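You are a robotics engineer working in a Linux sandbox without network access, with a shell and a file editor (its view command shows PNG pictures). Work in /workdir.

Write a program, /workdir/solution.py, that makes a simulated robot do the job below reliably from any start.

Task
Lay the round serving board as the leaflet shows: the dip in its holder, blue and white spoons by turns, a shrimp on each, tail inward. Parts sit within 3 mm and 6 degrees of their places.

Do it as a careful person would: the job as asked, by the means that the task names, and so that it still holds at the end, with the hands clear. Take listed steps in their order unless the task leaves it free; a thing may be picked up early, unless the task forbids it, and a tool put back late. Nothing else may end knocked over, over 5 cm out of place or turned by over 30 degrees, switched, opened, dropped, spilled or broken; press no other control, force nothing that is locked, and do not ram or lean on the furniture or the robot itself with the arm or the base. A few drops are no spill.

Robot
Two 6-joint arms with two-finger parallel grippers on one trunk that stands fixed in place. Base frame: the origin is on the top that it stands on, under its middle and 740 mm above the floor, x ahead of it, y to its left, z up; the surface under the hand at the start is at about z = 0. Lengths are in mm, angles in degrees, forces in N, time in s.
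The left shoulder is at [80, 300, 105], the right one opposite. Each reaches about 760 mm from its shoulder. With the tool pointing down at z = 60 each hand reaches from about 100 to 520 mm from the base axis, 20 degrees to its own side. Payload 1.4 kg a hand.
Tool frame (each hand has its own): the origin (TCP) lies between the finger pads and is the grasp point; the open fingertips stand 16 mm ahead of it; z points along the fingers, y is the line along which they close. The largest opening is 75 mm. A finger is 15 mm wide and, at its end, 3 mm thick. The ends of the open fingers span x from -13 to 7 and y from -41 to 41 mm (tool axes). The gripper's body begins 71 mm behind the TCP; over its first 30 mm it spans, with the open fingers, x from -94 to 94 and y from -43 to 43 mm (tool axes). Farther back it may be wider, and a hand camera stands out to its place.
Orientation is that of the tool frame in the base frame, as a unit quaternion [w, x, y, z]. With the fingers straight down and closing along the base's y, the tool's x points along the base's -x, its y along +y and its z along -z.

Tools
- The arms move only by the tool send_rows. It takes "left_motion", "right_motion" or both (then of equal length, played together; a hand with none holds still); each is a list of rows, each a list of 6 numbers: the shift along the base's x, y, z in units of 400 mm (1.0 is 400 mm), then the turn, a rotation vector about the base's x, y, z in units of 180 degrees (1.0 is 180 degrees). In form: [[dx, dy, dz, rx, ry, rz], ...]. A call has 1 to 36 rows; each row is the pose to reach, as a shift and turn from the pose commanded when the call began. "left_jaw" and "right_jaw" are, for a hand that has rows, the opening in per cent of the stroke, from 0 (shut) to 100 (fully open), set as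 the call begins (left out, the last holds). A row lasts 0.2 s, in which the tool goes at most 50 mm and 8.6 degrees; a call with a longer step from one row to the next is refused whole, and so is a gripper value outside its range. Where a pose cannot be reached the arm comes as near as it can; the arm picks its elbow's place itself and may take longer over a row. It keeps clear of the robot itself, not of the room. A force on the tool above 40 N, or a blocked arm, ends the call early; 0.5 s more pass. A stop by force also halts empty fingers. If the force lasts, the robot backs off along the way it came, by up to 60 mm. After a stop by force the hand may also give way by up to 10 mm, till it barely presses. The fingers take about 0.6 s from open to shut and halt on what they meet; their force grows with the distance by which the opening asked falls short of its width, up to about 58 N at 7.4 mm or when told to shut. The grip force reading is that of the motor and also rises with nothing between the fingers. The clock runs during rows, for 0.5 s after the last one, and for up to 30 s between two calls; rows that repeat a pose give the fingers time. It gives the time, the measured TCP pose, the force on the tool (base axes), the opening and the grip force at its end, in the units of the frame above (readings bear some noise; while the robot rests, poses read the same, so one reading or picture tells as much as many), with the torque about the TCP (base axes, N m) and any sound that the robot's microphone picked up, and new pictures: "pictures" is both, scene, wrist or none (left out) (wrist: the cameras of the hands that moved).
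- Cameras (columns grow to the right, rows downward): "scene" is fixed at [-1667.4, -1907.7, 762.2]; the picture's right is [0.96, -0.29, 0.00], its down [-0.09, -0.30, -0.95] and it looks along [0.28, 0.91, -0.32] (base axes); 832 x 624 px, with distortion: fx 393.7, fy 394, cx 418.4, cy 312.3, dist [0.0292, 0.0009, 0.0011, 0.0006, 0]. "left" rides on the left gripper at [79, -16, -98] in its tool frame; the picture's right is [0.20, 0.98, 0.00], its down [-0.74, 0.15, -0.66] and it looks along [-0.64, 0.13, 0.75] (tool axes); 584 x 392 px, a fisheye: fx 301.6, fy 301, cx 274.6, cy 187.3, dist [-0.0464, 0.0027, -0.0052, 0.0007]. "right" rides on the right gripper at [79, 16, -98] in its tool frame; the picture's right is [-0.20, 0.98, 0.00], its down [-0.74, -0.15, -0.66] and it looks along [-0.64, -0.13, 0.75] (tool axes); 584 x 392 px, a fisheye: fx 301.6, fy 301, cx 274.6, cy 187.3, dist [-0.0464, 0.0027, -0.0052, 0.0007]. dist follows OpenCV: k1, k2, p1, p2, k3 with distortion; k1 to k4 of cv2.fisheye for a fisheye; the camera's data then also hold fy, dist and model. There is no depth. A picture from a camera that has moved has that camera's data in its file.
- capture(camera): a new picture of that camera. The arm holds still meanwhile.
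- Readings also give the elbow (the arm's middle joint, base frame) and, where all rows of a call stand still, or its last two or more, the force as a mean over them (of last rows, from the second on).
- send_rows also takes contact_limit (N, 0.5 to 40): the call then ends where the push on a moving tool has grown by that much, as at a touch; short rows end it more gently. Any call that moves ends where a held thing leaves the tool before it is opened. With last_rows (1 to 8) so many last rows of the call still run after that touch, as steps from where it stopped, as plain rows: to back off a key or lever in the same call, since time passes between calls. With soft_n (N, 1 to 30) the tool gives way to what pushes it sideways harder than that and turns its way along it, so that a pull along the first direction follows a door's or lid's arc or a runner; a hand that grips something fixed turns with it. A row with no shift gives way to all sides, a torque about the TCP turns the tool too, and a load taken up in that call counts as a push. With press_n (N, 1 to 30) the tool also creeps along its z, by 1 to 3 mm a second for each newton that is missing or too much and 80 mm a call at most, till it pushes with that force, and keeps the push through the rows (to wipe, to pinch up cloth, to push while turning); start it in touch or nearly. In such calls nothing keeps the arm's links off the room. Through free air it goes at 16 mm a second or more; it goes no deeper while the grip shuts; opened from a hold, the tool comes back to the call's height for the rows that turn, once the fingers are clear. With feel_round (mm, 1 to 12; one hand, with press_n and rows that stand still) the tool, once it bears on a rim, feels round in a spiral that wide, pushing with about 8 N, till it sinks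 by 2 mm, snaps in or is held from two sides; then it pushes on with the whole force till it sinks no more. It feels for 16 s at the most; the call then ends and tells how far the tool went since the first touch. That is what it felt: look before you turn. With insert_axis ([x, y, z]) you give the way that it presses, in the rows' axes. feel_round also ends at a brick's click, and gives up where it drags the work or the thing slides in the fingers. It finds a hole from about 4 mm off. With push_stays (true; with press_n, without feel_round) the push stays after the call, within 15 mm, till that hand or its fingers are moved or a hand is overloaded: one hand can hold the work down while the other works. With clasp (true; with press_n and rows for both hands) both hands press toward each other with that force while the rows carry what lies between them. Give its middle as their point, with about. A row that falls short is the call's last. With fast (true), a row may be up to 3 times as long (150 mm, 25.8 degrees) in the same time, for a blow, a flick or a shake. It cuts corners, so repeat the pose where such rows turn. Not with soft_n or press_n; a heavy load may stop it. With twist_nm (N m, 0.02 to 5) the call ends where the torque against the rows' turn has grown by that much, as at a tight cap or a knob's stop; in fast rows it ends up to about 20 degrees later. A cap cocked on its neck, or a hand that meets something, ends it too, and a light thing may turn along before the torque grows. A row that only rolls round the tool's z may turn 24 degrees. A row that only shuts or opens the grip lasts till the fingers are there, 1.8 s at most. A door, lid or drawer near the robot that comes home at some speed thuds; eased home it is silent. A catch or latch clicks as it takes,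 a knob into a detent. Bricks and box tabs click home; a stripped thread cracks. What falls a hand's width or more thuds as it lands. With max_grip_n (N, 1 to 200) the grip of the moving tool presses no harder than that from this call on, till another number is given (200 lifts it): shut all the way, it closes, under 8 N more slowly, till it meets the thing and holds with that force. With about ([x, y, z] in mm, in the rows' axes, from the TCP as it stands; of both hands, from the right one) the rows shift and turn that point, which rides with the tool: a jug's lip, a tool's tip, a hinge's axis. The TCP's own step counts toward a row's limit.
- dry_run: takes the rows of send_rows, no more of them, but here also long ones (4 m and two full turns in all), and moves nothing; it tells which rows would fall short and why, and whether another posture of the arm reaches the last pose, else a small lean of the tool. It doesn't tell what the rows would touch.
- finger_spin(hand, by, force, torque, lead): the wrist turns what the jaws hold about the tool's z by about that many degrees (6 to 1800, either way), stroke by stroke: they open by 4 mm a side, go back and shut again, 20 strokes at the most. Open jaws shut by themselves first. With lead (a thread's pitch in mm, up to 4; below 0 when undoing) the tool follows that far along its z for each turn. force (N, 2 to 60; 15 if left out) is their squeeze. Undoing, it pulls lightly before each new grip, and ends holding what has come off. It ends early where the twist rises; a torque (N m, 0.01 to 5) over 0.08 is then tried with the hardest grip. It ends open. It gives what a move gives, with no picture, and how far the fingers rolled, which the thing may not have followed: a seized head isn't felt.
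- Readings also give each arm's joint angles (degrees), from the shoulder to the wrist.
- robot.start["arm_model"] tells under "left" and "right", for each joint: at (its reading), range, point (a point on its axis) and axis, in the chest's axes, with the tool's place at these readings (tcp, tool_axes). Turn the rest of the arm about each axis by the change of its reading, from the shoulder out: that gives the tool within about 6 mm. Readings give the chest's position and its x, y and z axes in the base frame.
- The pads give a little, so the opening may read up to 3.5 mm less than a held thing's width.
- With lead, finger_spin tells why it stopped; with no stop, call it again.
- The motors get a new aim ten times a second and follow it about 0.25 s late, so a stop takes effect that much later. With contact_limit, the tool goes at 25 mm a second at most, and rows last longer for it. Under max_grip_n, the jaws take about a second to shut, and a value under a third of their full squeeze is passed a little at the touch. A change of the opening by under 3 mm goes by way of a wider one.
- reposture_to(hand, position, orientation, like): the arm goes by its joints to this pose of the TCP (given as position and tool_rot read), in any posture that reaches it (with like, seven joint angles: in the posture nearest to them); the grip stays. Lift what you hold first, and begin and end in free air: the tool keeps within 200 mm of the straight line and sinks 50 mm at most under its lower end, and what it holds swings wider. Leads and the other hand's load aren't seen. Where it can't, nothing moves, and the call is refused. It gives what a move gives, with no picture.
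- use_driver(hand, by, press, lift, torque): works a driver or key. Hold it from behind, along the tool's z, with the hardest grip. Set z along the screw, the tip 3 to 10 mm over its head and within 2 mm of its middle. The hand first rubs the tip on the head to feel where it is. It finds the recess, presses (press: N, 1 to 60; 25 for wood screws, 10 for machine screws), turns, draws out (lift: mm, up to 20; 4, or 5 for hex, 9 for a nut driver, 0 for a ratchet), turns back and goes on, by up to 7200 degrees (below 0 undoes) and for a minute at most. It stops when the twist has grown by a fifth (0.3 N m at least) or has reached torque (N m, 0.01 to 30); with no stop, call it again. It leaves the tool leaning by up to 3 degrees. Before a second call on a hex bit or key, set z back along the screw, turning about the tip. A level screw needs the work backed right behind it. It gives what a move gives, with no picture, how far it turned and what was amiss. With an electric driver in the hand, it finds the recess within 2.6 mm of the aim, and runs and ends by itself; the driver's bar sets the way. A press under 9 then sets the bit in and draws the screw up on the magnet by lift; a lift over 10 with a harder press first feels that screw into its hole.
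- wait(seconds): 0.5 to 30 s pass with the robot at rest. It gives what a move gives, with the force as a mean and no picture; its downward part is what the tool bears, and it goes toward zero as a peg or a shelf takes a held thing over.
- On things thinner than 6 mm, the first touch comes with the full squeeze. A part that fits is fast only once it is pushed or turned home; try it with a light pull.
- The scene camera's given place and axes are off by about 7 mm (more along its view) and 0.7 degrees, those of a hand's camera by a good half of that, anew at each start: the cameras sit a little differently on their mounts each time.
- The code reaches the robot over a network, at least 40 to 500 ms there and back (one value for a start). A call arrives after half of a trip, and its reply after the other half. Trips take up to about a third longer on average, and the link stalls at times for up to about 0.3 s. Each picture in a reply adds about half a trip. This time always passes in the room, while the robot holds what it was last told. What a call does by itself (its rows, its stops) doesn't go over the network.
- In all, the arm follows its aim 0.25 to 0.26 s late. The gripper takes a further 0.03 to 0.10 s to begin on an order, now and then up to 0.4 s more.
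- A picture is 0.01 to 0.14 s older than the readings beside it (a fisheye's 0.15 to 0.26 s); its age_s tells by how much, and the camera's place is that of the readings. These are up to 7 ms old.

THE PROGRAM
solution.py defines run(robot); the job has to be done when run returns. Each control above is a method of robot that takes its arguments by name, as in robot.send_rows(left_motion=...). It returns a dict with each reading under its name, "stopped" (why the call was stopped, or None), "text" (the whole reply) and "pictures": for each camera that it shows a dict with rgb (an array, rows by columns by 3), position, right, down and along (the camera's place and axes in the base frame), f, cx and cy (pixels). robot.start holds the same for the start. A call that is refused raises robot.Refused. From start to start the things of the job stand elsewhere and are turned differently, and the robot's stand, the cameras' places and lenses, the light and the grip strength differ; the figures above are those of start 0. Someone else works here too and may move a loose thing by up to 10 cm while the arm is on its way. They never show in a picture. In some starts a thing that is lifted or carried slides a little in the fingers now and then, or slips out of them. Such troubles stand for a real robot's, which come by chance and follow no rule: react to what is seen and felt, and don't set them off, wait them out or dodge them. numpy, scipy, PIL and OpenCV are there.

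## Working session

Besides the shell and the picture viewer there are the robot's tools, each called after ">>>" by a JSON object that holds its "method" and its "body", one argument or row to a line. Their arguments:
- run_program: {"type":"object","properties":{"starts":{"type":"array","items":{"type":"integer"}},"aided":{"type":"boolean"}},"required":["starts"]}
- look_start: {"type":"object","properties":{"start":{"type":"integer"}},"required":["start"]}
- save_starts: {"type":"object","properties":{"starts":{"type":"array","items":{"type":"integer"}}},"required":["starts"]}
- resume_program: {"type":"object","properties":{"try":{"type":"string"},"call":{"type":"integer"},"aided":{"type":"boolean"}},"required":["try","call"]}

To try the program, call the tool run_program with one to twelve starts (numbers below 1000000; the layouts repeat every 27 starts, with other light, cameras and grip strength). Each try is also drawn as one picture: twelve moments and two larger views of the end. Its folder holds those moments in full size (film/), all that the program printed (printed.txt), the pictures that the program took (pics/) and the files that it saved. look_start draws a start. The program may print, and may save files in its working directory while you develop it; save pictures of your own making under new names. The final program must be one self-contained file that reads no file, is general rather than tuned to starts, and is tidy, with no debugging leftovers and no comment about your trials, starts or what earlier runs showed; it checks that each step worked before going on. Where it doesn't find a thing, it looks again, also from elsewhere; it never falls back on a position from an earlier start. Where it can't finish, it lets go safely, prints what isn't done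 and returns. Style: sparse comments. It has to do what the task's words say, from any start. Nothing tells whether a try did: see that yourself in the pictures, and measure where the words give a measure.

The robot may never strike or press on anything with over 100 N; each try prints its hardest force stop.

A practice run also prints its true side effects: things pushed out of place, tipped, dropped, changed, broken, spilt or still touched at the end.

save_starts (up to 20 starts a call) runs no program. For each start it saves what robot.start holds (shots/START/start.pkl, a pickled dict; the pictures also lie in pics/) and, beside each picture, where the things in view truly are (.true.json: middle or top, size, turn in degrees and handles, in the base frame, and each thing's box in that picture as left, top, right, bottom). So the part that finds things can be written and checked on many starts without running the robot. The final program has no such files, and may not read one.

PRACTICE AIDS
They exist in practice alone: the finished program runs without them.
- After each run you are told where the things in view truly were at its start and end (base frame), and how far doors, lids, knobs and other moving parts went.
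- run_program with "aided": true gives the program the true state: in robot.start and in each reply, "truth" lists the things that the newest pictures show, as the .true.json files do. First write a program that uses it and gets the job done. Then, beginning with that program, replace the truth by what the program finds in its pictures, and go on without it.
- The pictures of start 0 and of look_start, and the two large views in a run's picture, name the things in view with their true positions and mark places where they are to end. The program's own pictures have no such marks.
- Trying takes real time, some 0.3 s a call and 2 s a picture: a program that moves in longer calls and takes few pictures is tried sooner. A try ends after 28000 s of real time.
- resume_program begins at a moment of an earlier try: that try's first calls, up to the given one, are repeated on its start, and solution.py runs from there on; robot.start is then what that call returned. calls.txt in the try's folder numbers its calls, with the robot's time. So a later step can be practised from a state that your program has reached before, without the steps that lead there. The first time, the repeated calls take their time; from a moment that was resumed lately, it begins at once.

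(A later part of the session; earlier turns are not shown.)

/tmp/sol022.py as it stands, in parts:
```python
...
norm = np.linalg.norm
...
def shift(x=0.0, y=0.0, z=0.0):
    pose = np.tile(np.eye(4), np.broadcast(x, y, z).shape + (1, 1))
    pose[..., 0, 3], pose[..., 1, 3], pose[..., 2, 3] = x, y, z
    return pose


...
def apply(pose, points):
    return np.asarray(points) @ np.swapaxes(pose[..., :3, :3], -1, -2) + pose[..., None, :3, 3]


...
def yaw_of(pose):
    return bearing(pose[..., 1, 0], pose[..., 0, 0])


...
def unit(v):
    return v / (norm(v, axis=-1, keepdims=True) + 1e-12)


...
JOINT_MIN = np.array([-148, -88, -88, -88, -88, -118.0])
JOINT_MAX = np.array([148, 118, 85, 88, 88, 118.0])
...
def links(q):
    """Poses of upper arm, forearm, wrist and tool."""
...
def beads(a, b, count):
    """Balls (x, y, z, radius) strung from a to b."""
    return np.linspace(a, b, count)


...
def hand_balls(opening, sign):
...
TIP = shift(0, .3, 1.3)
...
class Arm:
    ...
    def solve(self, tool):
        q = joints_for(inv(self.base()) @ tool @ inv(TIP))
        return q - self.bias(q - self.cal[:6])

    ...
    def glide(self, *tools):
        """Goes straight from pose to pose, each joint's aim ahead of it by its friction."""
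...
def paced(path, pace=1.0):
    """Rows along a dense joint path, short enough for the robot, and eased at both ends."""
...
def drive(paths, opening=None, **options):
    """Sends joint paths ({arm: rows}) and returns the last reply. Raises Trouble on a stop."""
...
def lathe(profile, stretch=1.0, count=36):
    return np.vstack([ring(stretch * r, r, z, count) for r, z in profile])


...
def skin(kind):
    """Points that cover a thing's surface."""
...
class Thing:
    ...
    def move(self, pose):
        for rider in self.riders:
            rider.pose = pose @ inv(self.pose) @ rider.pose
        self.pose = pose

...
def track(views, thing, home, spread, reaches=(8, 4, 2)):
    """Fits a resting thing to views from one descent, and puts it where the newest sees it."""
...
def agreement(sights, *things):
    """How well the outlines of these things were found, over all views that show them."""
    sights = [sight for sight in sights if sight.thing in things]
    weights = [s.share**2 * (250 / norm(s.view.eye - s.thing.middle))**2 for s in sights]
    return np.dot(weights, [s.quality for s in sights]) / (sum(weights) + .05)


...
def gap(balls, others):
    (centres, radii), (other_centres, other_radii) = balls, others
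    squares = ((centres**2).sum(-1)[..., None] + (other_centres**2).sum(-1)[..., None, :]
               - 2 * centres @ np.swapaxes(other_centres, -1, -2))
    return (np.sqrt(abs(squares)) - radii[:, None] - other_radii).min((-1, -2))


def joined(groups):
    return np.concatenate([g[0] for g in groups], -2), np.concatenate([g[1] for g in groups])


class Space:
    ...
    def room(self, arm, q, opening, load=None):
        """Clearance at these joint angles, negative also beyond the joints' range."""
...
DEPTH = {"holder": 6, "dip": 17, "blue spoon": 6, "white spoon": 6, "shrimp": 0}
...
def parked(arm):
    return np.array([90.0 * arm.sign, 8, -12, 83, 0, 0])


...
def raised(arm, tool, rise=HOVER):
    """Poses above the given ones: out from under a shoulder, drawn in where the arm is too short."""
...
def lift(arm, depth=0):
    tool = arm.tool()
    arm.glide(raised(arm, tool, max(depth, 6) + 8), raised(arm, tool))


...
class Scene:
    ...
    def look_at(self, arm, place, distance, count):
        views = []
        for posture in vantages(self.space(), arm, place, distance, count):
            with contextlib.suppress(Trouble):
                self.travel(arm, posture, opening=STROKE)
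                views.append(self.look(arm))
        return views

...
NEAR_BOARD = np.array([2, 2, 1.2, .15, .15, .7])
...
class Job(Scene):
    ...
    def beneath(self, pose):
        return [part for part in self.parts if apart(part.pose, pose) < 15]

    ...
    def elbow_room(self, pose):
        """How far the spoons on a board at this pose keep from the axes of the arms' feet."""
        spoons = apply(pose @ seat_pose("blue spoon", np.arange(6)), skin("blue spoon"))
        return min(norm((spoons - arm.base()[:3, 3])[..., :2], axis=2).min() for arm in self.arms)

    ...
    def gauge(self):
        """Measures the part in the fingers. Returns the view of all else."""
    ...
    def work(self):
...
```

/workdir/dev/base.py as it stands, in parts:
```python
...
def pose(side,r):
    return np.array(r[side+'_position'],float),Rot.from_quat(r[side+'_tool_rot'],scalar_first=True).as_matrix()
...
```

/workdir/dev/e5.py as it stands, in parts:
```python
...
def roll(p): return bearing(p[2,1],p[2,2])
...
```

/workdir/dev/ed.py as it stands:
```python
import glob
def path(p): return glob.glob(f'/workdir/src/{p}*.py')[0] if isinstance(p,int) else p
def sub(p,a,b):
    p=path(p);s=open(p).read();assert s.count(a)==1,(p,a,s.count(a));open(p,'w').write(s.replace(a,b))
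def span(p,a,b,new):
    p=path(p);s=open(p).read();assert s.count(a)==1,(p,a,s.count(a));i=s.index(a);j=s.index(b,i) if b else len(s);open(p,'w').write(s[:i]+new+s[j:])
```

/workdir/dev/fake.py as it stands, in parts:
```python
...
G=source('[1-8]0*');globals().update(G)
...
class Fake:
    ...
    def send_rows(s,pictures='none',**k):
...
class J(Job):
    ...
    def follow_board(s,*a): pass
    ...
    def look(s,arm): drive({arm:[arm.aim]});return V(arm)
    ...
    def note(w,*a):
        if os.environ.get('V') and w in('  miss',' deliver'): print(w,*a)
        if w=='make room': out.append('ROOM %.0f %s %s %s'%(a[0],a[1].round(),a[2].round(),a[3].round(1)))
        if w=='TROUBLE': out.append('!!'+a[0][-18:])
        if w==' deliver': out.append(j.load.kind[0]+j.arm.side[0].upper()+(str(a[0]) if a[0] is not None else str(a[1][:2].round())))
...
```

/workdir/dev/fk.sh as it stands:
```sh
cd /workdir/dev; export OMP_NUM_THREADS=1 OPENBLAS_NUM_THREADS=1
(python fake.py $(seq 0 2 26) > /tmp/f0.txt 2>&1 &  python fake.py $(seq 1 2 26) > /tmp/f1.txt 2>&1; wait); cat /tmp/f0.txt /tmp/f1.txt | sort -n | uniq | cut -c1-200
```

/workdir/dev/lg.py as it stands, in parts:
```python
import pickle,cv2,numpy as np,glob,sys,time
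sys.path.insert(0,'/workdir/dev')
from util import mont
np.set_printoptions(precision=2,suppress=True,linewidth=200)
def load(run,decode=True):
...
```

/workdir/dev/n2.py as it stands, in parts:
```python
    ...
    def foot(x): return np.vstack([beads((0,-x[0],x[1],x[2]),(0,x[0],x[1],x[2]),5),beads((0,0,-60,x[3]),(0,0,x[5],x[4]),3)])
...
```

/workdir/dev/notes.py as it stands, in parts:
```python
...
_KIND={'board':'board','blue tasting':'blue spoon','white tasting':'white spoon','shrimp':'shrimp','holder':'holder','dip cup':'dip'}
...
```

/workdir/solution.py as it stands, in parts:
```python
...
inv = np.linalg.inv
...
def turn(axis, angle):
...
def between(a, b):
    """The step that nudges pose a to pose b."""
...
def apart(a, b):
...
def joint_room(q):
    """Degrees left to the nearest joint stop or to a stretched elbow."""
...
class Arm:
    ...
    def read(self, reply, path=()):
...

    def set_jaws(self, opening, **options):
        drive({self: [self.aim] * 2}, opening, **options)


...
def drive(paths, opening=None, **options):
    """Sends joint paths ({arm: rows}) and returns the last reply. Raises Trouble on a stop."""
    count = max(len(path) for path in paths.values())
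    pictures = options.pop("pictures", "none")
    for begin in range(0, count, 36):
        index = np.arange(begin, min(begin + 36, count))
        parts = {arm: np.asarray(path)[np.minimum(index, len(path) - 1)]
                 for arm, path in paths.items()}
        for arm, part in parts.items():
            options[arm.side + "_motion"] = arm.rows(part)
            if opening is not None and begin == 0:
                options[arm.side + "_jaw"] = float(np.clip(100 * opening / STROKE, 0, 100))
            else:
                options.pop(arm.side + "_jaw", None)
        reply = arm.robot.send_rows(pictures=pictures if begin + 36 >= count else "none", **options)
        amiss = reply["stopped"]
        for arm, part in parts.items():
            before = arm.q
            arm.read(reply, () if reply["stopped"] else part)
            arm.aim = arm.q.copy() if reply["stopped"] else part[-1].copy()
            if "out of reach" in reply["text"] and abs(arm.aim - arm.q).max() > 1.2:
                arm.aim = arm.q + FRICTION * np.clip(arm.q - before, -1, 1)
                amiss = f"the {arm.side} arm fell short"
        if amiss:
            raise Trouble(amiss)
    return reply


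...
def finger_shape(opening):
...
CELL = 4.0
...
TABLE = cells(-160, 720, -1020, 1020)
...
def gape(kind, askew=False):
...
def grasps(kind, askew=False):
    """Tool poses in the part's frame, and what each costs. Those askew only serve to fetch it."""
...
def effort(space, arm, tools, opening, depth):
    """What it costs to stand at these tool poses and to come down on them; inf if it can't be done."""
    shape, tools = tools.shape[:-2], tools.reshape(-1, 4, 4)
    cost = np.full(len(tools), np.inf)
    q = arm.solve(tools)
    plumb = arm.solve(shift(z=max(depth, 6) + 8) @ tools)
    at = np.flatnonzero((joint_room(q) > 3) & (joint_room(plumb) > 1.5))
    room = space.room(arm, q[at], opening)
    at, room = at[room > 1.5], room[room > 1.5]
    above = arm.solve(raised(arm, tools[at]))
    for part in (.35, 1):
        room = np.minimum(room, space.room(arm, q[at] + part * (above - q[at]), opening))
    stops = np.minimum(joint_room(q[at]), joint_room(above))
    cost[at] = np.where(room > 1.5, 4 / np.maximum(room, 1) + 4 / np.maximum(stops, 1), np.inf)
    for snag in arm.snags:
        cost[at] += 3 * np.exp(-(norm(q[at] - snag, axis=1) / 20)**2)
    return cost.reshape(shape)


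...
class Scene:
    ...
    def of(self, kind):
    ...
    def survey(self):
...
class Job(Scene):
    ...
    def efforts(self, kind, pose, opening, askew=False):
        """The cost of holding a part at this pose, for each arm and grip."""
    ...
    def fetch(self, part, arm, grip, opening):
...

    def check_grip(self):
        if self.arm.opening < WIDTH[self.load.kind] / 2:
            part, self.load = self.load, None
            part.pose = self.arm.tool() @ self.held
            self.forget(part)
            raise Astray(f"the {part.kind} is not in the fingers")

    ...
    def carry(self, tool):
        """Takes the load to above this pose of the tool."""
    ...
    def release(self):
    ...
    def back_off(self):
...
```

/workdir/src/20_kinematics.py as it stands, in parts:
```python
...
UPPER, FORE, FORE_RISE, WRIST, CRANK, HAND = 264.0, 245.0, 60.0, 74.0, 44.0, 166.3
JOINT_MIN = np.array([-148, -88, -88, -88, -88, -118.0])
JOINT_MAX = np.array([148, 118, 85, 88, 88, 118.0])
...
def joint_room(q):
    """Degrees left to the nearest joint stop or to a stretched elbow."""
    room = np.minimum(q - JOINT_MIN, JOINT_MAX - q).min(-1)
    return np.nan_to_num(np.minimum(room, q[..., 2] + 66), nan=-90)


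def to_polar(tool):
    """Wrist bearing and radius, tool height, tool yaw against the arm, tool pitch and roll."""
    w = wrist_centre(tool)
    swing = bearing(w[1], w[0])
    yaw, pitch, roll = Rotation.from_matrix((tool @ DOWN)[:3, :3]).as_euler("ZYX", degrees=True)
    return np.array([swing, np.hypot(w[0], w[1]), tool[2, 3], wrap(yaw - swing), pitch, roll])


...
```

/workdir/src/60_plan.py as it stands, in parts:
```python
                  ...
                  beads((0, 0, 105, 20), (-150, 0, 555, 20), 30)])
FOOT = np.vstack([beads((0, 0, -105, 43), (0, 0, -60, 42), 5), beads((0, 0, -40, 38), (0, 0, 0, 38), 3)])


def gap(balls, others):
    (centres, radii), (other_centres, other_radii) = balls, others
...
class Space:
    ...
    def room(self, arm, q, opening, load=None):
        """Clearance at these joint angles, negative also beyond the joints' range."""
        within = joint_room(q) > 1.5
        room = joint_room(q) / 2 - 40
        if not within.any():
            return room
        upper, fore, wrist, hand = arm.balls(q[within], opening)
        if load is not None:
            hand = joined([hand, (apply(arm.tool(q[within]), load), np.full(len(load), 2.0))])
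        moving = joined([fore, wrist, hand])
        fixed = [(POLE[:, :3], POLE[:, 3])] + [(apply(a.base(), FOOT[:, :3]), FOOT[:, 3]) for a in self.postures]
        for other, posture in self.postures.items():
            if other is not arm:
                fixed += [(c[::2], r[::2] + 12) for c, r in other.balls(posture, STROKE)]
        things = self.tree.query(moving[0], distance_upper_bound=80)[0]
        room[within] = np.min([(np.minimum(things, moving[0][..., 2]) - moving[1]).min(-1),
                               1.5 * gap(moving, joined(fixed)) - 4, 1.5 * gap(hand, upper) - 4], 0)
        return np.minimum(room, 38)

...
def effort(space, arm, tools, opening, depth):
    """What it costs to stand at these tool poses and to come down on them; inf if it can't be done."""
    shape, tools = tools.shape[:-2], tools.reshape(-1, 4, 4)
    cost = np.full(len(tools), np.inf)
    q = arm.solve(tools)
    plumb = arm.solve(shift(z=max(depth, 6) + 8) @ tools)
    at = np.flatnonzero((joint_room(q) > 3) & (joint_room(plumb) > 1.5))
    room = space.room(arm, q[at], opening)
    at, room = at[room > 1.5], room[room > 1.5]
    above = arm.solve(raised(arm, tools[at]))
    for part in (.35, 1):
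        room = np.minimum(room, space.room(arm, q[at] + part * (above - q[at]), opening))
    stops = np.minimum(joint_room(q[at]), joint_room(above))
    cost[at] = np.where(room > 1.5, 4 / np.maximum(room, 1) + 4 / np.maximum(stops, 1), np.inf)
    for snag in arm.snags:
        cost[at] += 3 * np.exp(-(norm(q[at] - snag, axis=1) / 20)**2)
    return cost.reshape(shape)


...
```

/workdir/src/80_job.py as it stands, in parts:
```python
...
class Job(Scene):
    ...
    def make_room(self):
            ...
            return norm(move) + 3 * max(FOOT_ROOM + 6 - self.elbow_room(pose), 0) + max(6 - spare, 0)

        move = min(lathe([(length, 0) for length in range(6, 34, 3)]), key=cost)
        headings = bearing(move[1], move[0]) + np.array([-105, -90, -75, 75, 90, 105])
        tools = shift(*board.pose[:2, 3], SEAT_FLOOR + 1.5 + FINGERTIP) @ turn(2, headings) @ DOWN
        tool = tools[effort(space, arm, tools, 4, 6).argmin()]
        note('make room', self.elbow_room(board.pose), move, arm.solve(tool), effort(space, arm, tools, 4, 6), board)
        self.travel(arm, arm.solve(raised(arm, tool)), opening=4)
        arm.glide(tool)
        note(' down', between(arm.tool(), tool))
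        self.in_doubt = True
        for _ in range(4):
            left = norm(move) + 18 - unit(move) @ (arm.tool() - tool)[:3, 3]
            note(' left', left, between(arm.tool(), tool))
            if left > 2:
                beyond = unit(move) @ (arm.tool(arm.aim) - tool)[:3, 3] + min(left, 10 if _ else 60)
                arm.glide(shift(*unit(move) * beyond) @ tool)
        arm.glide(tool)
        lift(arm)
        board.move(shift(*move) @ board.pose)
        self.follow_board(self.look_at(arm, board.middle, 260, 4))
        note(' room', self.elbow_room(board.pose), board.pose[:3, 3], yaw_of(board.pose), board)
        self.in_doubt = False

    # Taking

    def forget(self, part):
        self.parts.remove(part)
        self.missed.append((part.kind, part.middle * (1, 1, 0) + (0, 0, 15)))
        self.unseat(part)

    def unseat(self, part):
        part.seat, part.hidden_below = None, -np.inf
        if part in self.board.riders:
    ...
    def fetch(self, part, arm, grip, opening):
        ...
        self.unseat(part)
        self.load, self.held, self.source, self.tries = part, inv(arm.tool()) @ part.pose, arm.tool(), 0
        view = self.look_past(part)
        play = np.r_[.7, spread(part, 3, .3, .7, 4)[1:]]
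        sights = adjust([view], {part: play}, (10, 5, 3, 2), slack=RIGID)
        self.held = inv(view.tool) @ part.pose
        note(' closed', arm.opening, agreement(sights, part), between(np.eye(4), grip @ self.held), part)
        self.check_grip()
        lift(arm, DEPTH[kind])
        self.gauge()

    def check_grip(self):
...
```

```bash
cd /workdir; cp -r src old/src_022; cd dev; cat > a.py <<'E'
from ed import *
sub(20,"JOINT_MIN = np.array([-148, -88, -88, -88, -88, -118.0])","JOINT_MIN = np.array([-148, -88, -62, -88, -88, -118.0])")
span(20,'    """Degrees left to the nearest joint stop','\n\ndef to_polar','''    """Degrees left to the nearest joint stop or to a stretched elbow."""
    return np.nan_to_num(np.minimum(q - JOINT_MIN, JOINT_MAX - q).min(-1), nan=-90)
''')
sub(60,'''beads((0, 0, -40, 38), (0, 0, 0, 38), 3)])
''','''beads((0, 0, -40, 38), (0, 0, 0, 38), 3)])
# The robot itself keeps a hand out of this zone round its foot.
GUARDED = np.vstack([beads((0, -72, -73, 46), (0, 72, -73, 46), 5), beads((0, 0, -60, 71), (0, 0, -3, 51), 3)])
''')
sub(60,'''        if load is not None:
            hand = joined([hand,''','''        as_read = apply(links(q[within])[3] @ TIP, hand_balls(opening, arm.sign)[:, :3]), hand[1]
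        guard = np.minimum(gap(as_read, (GUARDED[:, :3], GUARDED[:, 3])), gap(hand, upper) - 9)
        if load is not None:
            hand = joined([hand,''')
sub(60,'''        room[within] = np.min([(np.minimum(things, moving[0][..., 2]) - moving[1]).min(-1),
                               1.5 * gap(moving, joined(fixed)) - 4, 1.5 * gap(hand, upper) - 4], 0)
''','''        body = np.min([gap(moving, joined(fixed)), gap(hand, upper), guard], 0)
        room[within] = np.minimum((np.minimum(things, moving[0][..., 2]) - moving[1]).min(-1), 1.5 * body - 4)
''')
sub(60,'''    for snag in arm.snags:
        cost[at] += 3 * np.exp(-(norm(q[at] - snag, axis=1) / 20)**2)
''','''    snagged = sum(np.exp(-(norm(q[at] - snag, axis=1) / 20)**2) for snag in arm.snags)
    cost[at] += np.where(snagged > 2.2, np.inf, 3 * snagged)
''')
span(80,"        arm.glide(tool)\n        note(' down'","\n    # Taking",'''        home, self.in_doubt = board.pose, True
        if agreement(track([self.look(arm)], board, home, NEAR_BOARD), board) > .4:
            tool, lead = shift(*(board.pose - home)[:3, 3]) @ tool, unit(move) * 16
            arm.glide(tool)
            for _ in range(9):
                drive({arm: paced(np.linspace(arm.aim, arm.solve(shift(*lead) @ tool), 5), .15)})
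                left = (tool - arm.tool())[:3, 3] + move + 18 * unit(move)
                note(' left', left, lead)
                if left @ unit(move) < 2:
                    break
                lead += .6 * left + unit(move) * (8 - .6 * left @ unit(move))
            drive({arm: paced(np.linspace(arm.aim, arm.solve(shift(*(move - left)[:2]) @ tool), 5), .35)})
            lift(arm)
            board.move(shift(*move) @ home)
        self.follow_board(self.look_at(arm, board.middle, 260, 4))
        note(' room', self.elbow_room(board.pose), board.pose[:3, 3], yaw_of(board.pose), board)
        self.in_doubt = False
''')
sub(80,'''        lift(arm, DEPTH[kind])
        self.gauge()
''','''        self.draw_out()
        lift(arm, DEPTH[kind])
        self.gauge()

    def draw_out(self):
        """Draws the load aside if something overhangs it."""
        arm, part, tool = self.arm, self.load, self.arm.tool()
        space, load = self.space(*self.beneath(part.pose)), apply(self.held, skin(part.kind)[::3])

        def cost(step):
            way = np.vstack([np.linspace((0, 0, 0), step, 4) + (0, 0, 6), step + np.outer(range(12, 56, 6), (0, 0, 1))])
            poses = [shift(*spot[:2]) @ raised(arm, tool, spot[2]) for spot in way]
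            return norm(step) / 2 + (np.maximum(5 - space.room(arm, arm.solve(np.array(poses)), arm.opening, load), 0)**2).sum()

        steps = lathe([(length, 0) for length in range(8, 41, 8)], count=12)
        if cost(np.zeros(3)) > 12 and cost(step := min(steps, key=cost)) < cost(np.zeros(3)) - 10:
            note(' draw out', step, cost(np.zeros(3)), cost(step))
            arm.glide(raised(arm, tool, 6), shift(*step) @ raised(arm, tool, 6))
            self.source = shift(*step) @ tool
''')
sub('fake.py',"        if w=='TROUBLE'","        if w==' draw out': out.append('OUT%s %.0f>%.0f'%(a[0][:2].round(),a[1],a[2]))\n        if w=='TROUBLE'")
E
python a.py; sh fk.sh
```

```text
0 hL0 dR0 bL2 bL4 bR0 wL3 wL5 wL1 sR5 sR0 sR1 sR3 sR4 sR2 robot 635 s, cpu 26
1 hL0 dR0 bL2 bR4 bR0 wL1 wL3 wL5 sR4 sR5 sR2 sR0 sR3 sR1 robot 614 s, cpu 25
2 hR0 dR0 bR2 bR4 bR0 wR5 wR3 wR1 sR0 sR2 sR3 sR4 sR5 sR1 robot 626 s, cpu 29
3 hL0 dL0 bL2 bL4 bL0 wL1 wL3 wL5 sL0 sL5 sL1 sL3 sL2 sL4 robot 630 s, cpu 35
4 ROOM 52 [11. 10.  0.] [-23.   2.  34.  54.  -0.  12.] [0.4 0.4 0.4 inf inf inf] hR0 dR0 bR2 bR4 bR0 wR3 wR5 wL[287. -19.] wR1 sR0 sR1 sR3 sR2 sR4 sR5 robot 651 s, cpu 47
5 hL0 dR0 bL3 bL5 bL1 wL2 wL0 wL[475. 608.] wL4 sL1 sL4 sL3 sL2 sR0 sL5 robot 675 s, cpu 33
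6 hR0 dR0 bR5 bR1 bR3 wR0 wR4 wR2 sR0 sR5 sR1 sR3 sR2 sR4 robot 609 s, cpu 24
7 ROOM 50 [15.  0.  0.] [-28.   1.  35.  54.  -0.  47.] [0.4 0.4 0.4 0.4 0.4 1.3] hR0 dR0 bR2 bR4 bR0 wR1 wR3 wR5 sR5 sR0 OUT[-8.  0.] 69>5 sR4 sR1 sR2 sR3 robot 627 s, cpu 29
8 hR0 dR0 bR0 bR4 bR2 wR5 wR3 wR1 sR1 sR3 sR0 sR2 sR5 sR4 robot 632 s, cpu 55
9 hL0 dR0 bL4 bL2 bR0 wL3 wL5 wL1 OUT[32.  0.] 228>17 sR0 sR5 sR1 sR4 sR2 sR3 robot 632 s, cpu 33
10 hL0 dR0 bL0 bL2 bL4 wL1 wL5 wL3 sR3 sR2 sR4 sR5 sR1 sR0 robot 643 s, cpu 24
11 ROOM 41 [23.  8.  0.] [-23.  -1.  37.  54.  -0.  32.] [0.4 0.4 0.4 0.4 inf inf] hR0 dR0 bR2 bR4 bR0 wR3 wR5 wR1 sR0 sR4 sR1 sR2 sR5 sR3 robot 647 s, cpu 28
12 hL0 dR0 bL2 bL0 bL4 wL1 wL3 wL5 sR4 sR5 sR3 sR0 sR2 robot 595 s, cpu 25
13 hL0 dR0 bL5 bL3 bL1 wL4 wL0 wL2 sR0 sL4 sR2 sR1 sR3 robot 633 s, cpu 31
14 hR0 dR0 bR1 bR5 bL3 wR2 wR0 wL4 OUT[-35. -20.] 320>31 sR0 sR5 sR1 sR4 sR2 sR3 robot 600 s, cpu 36
15 hR0 dR0 bR3 bR5 bR1 wR2 wR0 wR4 sR5 sR4 sR0 sR2 sR3 sR1 robot 641 s, cpu 24
16 hL0 dL0 bL4 bL2 bL0 wL3 wL5 wL[181. 571.] wL1 sL1 sL2 sL3 sR0 sR5 sL4 robot 665 s, cpu 37
17 hL0 dR0 bL4 bL0 bR2 wL5 wL1 wL3 sR2 sR1 sR0 sR3 sR5 OUT[8. 0.] 58>14 sR[ 100. -480.] sR4 robot 654 s, cpu 35
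18 ROOM 38 [ 17. -21.   0.] [ -3.  -1.  37.  54.  -0. -27.] [inf inf 0.5 0.4 0.4 0.4] hL0 dL0 bL4 bL0 bL2 wL3 wL1 wL5 sL0 sL5 sR1 sL4 sR2 sL3 robot 697 s, cpu 31
19 hR0 dR0 bR1 bR5 wR0 wR4 wL2 sR5 sR4 sR2 sR0 sR3 sR1 robot 571 s, cpu 21
20 hL0 OUT[ -0. -40.] 328>77 dR0 bL3 bL1 bL5 wL2 wL0 wL4 sL4 sL3 sL2 sR0 sL1 sR5 robot 638 s, cpu 32
21 hL0 dL0 bL2 bL0 OUT[0. 8.] 38>11 bL[155. 516.] bL4 wL3 wL5 wL1 sL2 sL1 sL0 sR4 sR5 robot 583 s, cpu 27
22 hR0 dR0 bR2 bR4 wR3 wR1 wR5 sR0 sR5 sR2 sR3 sR1 sR[ 192. -729.] sR4 robot 612 s, cpu 22
23 hL0 dL0 bL2 bL4 bL0 wL3 wL1 wL5 sL4 sL1 sL3 sR5 sL2 sR0 robot 603 s, cpu 48
24 hL0 dL0 bL2 bL0 bL4 wL3 wL5 wL1 sL5 sL0 sL2 sL3 sL1 sR[ 128. -111.] sL4 robot 682 s, cpu 28
25 ROOM 51 [  5. -14.   0.] [-11.   2.  34.  54.  -0. -15.] [inf inf inf 0.4 0.4 0.4] hL0 dL0 bL4 bL0 bL2 wL5 wL1 wL[419. 625.] wL3 sL1 sL3 sR2 sL5 sL4 sR0 robot 707 s, cpu 25
26 hL0 dL0 bL3 bL5 bL1 wL4 wL0 wL[368. 607.] wL2 sL1 sL5 sL3 sL2 sR0 sR[  70. -128.] sL4 robot 668 s, cpu 28
```

```bash
cd /workdir/dev; cat > a.py <<'E'
from fake import *
class K(J):
    def draw_out(s):
        arm, part, tool = s.arm, s.load, s.arm.tool()
        space, load = s.space(*s.beneath(part.pose)), apply(s.held, skin(part.kind)[::3])
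        P=np.array([raised(arm,tool,h) for h in range(0,61,6)]);q=arm.solve(P)
        a=space.room(arm,q,arm.opening,load)
        if a.min()<3 and a[1:].min()<3: print(s.no,part.kind,part.pose[:2,3].round(),a.round(),space.room(arm,q,arm.opening).round(),space.tree.query(apply(P,load))[0].min(1).round())
for no in (7,9,17,20,21):
    r=Fake(pickle.load(open(f'/workdir/shots/{no}/start.pkl','rb')));j=r.job=K(r);j.no=no
    for a in j.arms: a.q=a.aim=r.q[a.side]=parked(a)
    G['note']=lambda *a:0
    j.work()
E
python a.py | sed 's/\. */ /g; s/  */ /g'
```

```text
7 shrimp [ 245 -555 ] [-1 5 7 1 -1 2 8 12 16 21 25 ] [ 0 6 9 11 15 20 24 28 32 37 38 ] [21 15 9 3 1 4 10 14 18 23 27 ]
9 shrimp [ 295 -253 ] [-1 4 3 1 -1 -1 -2 -1 -1 2 7 ] [ 4 4 3 1 2 -1 -2 3 9 15 20 ] [22 16 10 4 1 1 0 1 1 4 9 ]
17 shrimp [ 120 -390 ] [-1 2 2 2 4 7 30 37 38 38 38 ] [ 3 2 2 2 4 7 30 37 38 38 38 ] [156 156 155 155 154 154 165 167 170 173 176 ]
20 dip [586 -7 ] [-1 -1 -0 -1 1 -0 -0 2 0 1 -0 ] [ 2 -1 2 -1 5 5 5 4 6 4 12 ] [2 1 2 1 3 2 2 4 2 3 2 ]
21 blue spoon [ 67 441 ] [-2 3 2 2 2 4 27 33 38 38 38 ] [ 4 3 2 2 2 4 27 33 38 38 38 ] [83 84 85 87 89 92 82 84 84 85 86 ]
```

```bash
cd /workdir/dev; cat > a.py <<'E'
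from ed import *
span(80,"        def cost(step):\n            way = np.vstack","\n    def check_grip",'''        def cost(step):
            way = np.vstack([np.linspace((0, 0, 0), step, 4) + (0, 0, 6), step + np.outer(range(12, 56, 6), (0, 0, 1))])
            poses = np.array([shift(*spot[:2]) @ raised(arm, tool, spot[2]) for spot in way])
            spare = np.minimum(space.tree.query(apply(poses, load))[0].min(1) - 7, space.room(arm, arm.solve(poses), arm.opening) - 2)
            return norm(step) / 2 + 10 * step.any() + (np.minimum(spare, 0)**2).sum()

        step = min([np.zeros(3), *lathe([(length, 0) for length in range(8, 41, 8)], count=12)], key=cost)
        if step.any():
            note(' draw out', step, cost(np.zeros(3)), cost(step))
            arm.glide(raised(arm, tool, 6), shift(*step) @ raised(arm, tool, 6))
            self.source = shift(*step) @ tool
''')
sub(60,"for part in (.35, 1):","for part in (.2, .4, .6, 1):")
sub(30,'''    def set_jaws(self''','''    def anchor(self, reply):
        """After a stop the commanded pose is known only roughly; this sets it to the one read."""
        self.aim = self.q.copy()
        pose = self.foot @ links(self.aim)[3]
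        spin = np.roll(Rotation.from_matrix(pose[:3, :3]).as_quat(), 1)
        with contextlib.suppress(self.robot.Refused):
            self.read(self.robot.reposture_to(hand=self.side, position=pose[:3, 3].tolist(), orientation=spin.tolist(),
                                              like=list(reply[self.side + "_joint angles"])))

    def set_jaws(self''')
E
python a.py; cat > p2.py <<'E'

def run(robot):
    job = Job(robot); arm = job.arms[0]
    A = np.array([0, 10, 10, 65, 0, 0.])
    def offset(tag):
        out = []
        for s in (1, -1):
            drive({arm: paced(np.linspace(arm.aim, A + 6 * s, 40))})
            drive({arm: [*paced(np.linspace(arm.aim, A, 40), .2), A, A]})
            out.append(between(links(A)[3], links(arm.q)[3]))
        print(tag, np.mean(out, 0))
    offset('start')
    for k in range(4):
        try: drive({arm: paced(np.linspace(arm.aim, A + np.array([30, 10, -15, 0, 10, 20]) * (-1)**k, 40))}, contact_limit=.5)
        except Trouble as t: print(t)
        if k >= 2:
            q = arm.q; arm.anchor(robot.last); print(robot.last['text'].split('\n')[-1][:300], robot.last['time_s'], arm.q - q)
        offset('after %d' % k)
    # out of reach
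    P = links(arm.aim)[3]
    r = robot.send_rows(left_motion=[[.1 * k, 0, 0, 0, 0, 0] for k in range(1, 9)]); arm.read(r); print(r['text'].split('\n')[-1][:300], arm.q)
    q = arm.q; arm.anchor(r); print(robot.last['text'].split('\n')[-1][:300], robot.last['time_s'], arm.q - q)
    offset('after reach')
    # on the table
    try: arm.glide(shift(z=-arm.tool()[2, 3] - 60) @ arm.tool())
    except Trouble as t: print(t)
    print(robot.last['left_ft_force'], robot.last['left_position'])
    q = arm.q; arm.anchor(robot.last); print(robot.last['text'].split('\n')[-1][:300], robot.last['time_s'], arm.q - q, robot.last['left_ft_force'])
    lift(arm)
    offset('after table')
E
cd ..; cat src/[1-8]0*.py dev/notes.py dev/p2.py dev/rec.py > solution.py
```

```text
(no output)
```

>>> {"method": "run_program", "body": {
  "starts": [2],
  "aided": true
}}

```text
start 2: the program ran to its end; ended at 87 s after 39 calls; force stops 1, the hardest at 50 N; side effects: none; picture: runs/025_start2/film.png
truly, at the start (base frame, mm): round serving board middle [317.0, -366.0, 12.0], turned -87.0 degrees; baked kataifi shrimp middle [173.0, -667.0, 18.0], turned -99.0 degrees; white tasting spoon middle [168.0, 64.0, 17.0], turned -147.0 degrees; baked kataifi shrimp middle [146.0, -767.0, 18.0], turned 16.0 degrees; blue tasting spoon middle [273.0, -110.0, 17.0], turned 99.0 degrees; baked kataifi shrimp middle [287.0, -746.0, 18.0], turned 179.0 degrees; white tasting spoon middle [298.0, 32.0, 17.0], turned -63.0 degrees; baked kataifi shrimp middle [239.0, -816.0, 18.0], turned -174.0 degrees; blue tasting spoon middle [371.0, -116.0, 17.0], turned 97.0 degrees; baked kataifi shrimp middle [429.0, -565.0, 14.0], turned -123.0 degrees; white tasting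 spoon middle [479.0, 31.0, 17.0], turned -81.0 degrees; baked kataifi shrimp middle [479.0, -721.0, 14.0], turned -62.0 degrees; copper dip holder middle [458.0, -102.0, 14.0], turned -161.0 degrees; pepper dip cup middle [65.0, -508.0, 21.0], turned 12.0 degrees; brass crank middle [367.0, 338.0, 17.0], turned -78.0 degrees; domed brass lid middle [240.0, 350.0, 12.0], turned -90.0 degrees
truly, at the end (base frame, mm): round serving board middle [317.0, -366.0, 12.0], turned -87.0 degrees; baked kataifi shrimp middle [173.0, -667.0, 18.0], turned -99.0 degrees; white tasting spoon middle [168.0, 64.0, 17.0], turned -147.0 degrees; baked kataifi shrimp middle [146.0, -767.0, 18.0], turned 16.0 degrees; blue tasting spoon middle [273.0, -110.0, 17.0], turned 99.0 degrees; baked kataifi shrimp middle [287.0, -746.0, 18.0], turned 179.0 degrees; white tasting spoon middle [298.0, 32.0, 17.0], turned -63.0 degrees; baked kataifi shrimp middle [239.0, -816.0, 18.0], turned -174.0 degrees; blue tasting spoon middle [371.0, -116.0, 17.0], turned 97.0 degrees; baked kataifi shrimp middle [429.0, -565.0, 14.0], turned -123.0 degrees; white tasting spoon middle [479.0, 31.0, 17.0], turned -81.0 degrees; baked kataifi shrimp middle [479.0, -721.0, 14.0], turned -62.0 degrees; copper dip holder middle [458.0, -102.0, 14.0], turned -161.0 degrees; pepper dip cup middle [65.0, -508.0, 21.0], turned 12.0 degrees; brass crank middle [367.0, 338.0, 17.0], turned -78.0 degrees; domed brass lid middle [240.0, 350.0, 12.0], turned -90.0 degrees
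start [-0.5 -0.4 -0.4  0.  -0.1  0.1]
stopped in row 1 (left hand): the force on the tool changed by as much as was asked; the commanded pose now lies on the row's line, as far along as the tool got
after 0 [-1.1 -0.9 -1.1  0.1  0.2 -0. ]
stopped in row 1 (left hand): the force on the tool changed by as much as was asked; the commanded pose now lies on the row's line, as far along as the tool got
after 1 [-0.3 -0.1 -0.4 -0.   0.2 -0.1]
stopped in row 1 (left hand): the force on the tool changed by as much as was asked; the commanded pose now lies on the row's line, as far along as the tool got
chest axes: [[1.0, 0.0, 0.0], [0.0, 1.0, 0.0], [0.0, 0.0, 1.0]] 34.7 [ 0. -0.  0.  0.  0.  0.]
after 2 [-1.3  0.8 -0.4  0.2  0.3 -0.1]
stopped in row 1 (left hand): the force on the tool changed by as much as was asked; the commanded pose now lies on the row's line, as far along as the tool got
chest axes: [[1.0, 0.0, 0.0], [0.0, 1.0, 0.0], [0.0, 0.0, 1.0]] 46.6 [0. 0. 0. 0. 0. 0.]
after 3 [-1.2  0.6 -0.9  0.1  0.3 -0.1]
chest axes: [[1.0, 0.0, 0.0], [0.0, 1.0, 0.0], [0.0, 0.0, 1.0]] [ -0.   52.6 -56.1  87.5  -0.3  -0. ]
chest axes: [[1.0, 0.0, 0.0], [0.0, 1.0, 0.0], [0.0, 0.0, 1.0]] 59.3 [ 0.  -0.   0.4 -0.4 -0.1  0. ]
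after reach [-1.1 -0.4 -1.   0.   0.3 -0.1]
stopped in row 12 (left hand): the force on the tool passed its limit at 50 N (the readings are from after the stop); the commanded pose is now the measured one
[-0.7, 0.6, 1.0] [346.5, 296.5, 17.9]
stops so far: 1, the hardest at 50 N 74.3 [-0.  -0.1  0.  -0.4 -0.1  0.1] [-0.2, 0.5, 0.7]
after table [-1.3 -0.3 -0.7 -0.1  0.3  0. ]
real 78 s, cpu 1 s, 3 pics
```

```bash
cd /workdir/dev; cat > a.py <<'E'
from ed import *
span(30,"            before = arm.q\n","        if amiss:",'''            arm.read(reply, () if reply["stopped"] else part)
            arm.aim = part[-1].copy()
            if reply["stopped"] or "out of reach" in reply["text"] and abs(arm.aim - arm.q).max() > 1.2:
                arm.anchor(reply)
                amiss = amiss or f"the {arm.side} arm fell short"
''')
E
python a.py; cat > p2.py <<'E'

def run(robot):
    job = Job(robot); job.survey(); rng = np.random.default_rng(int(job.board.pose[0, 3]))
    def truth(kind, at):
        T = [x for x in robot.last.get('truth') or [] if any(k in x['name'] and v == kind for k, v in _KIND.items())]
        if not T: return None
        x = min(T, key=lambda x: norm(np.array(x['centre']) - at)); return x['centre'], x['yaw'], x['tilt']
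    def spot(part, arm):
        space = job.space(part)
        for _ in range(4000):
            r, b = rng.uniform(260, 400), rng.uniform(-70, 70)
            pose = shift(*arm.foot[:2, 3], 13.5) @ turn(2, b) @ shift(r)
            i, j = np.round((pose[:3, 3] - TABLE[0, 0]) / CELL).astype(int)[:2]
            if space.tree.query(pose[:3, 3])[0] > 75 and job.bare[i - 12:i + 13, j - 12:j + 13].min() > .5: return pose
    shrimps = sorted(job.of('shrimp'), key=lambda p: job.efforts('shrimp', p.pose, gape('shrimp')).min())
    for part, roll in zip(shrimps, (20, 35, 50, None, None, None)):
        try:
            cost = job.efforts('shrimp', part.pose, gape('shrimp')); G = grasps('shrimp')[0]
            if roll: cost = cost + 9 * (G[:, 1, 2] < .1)
            a, g = np.unravel_index(cost.argmin(), cost.shape); arm = job.arms[a]
            job.fetch(part, arm, G[g], gape('shrimp'))
            pose = spot(part, arm)
            if job.held[0, 0] > 0: pose = pose @ turn(2, 180)
            tool = pose @ turn(0, -(roll or 0)) @ inv(job.held)
            job.carry(tool)
            if roll:
                tips = apply(tool, np.vstack([p for _, p in finger_shape(34)]))[:, 2].min()
                arm.glide(shift(z=max(0, 1 - tips)) @ tool)
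            job.look(arm); print('held', roll, truth('shrimp', pose[:3, 3]))
            part.pose = pose; job.release()
            job.look_at(arm, pose[:3, 3], 220, 3); print(robot.n, '  ->', truth('shrimp', pose[:3, 3]))
        except job.mishaps as t: print(t); job.back_off()
    for part in job.of('blue spoon') + job.of('white spoon') + job.of('dip'):
        try:
            kind = part.kind; cost = job.efforts(kind, part.pose, gape(kind)); G = grasps(kind)[0]
            a, g = np.unravel_index(cost.argmin(), cost.shape); arm = job.arms[a]
            job.fetch(part, arm, G[g], gape(kind))
            for _ in range(200):
                pose = job.board.pose @ turn(2, rng.uniform(0, 360)) @ shift(rng.uniform(90, 170), 0, 17) @ turn(2, rng.uniform(0, 360))
                if joint_room(arm.solve(raised(arm, pose @ inv(job.held)))) > 8 and job.space(part).room(arm, arm.solve(raised(arm, pose @ inv(job.held)))[None], 75)[0] > 20: break
            job.carry(pose @ inv(job.held)); job.look(arm); print('held', kind, truth(kind, pose[:3, 3]), apart(pose, job.board.pose))
            part.pose = pose; job.load = None; arm.set_jaws(75)
            job.look_at(arm, pose[:3, 3], 220, 3); print(robot.n, '  ->', truth(kind, part.middle))
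        except job.mishaps as t: print(t); job.back_off()
E
cd ..; cat src/[1-8]0*.py dev/notes.py dev/p2.py dev/rec.py > solution.py
```

```text
(no output)
```

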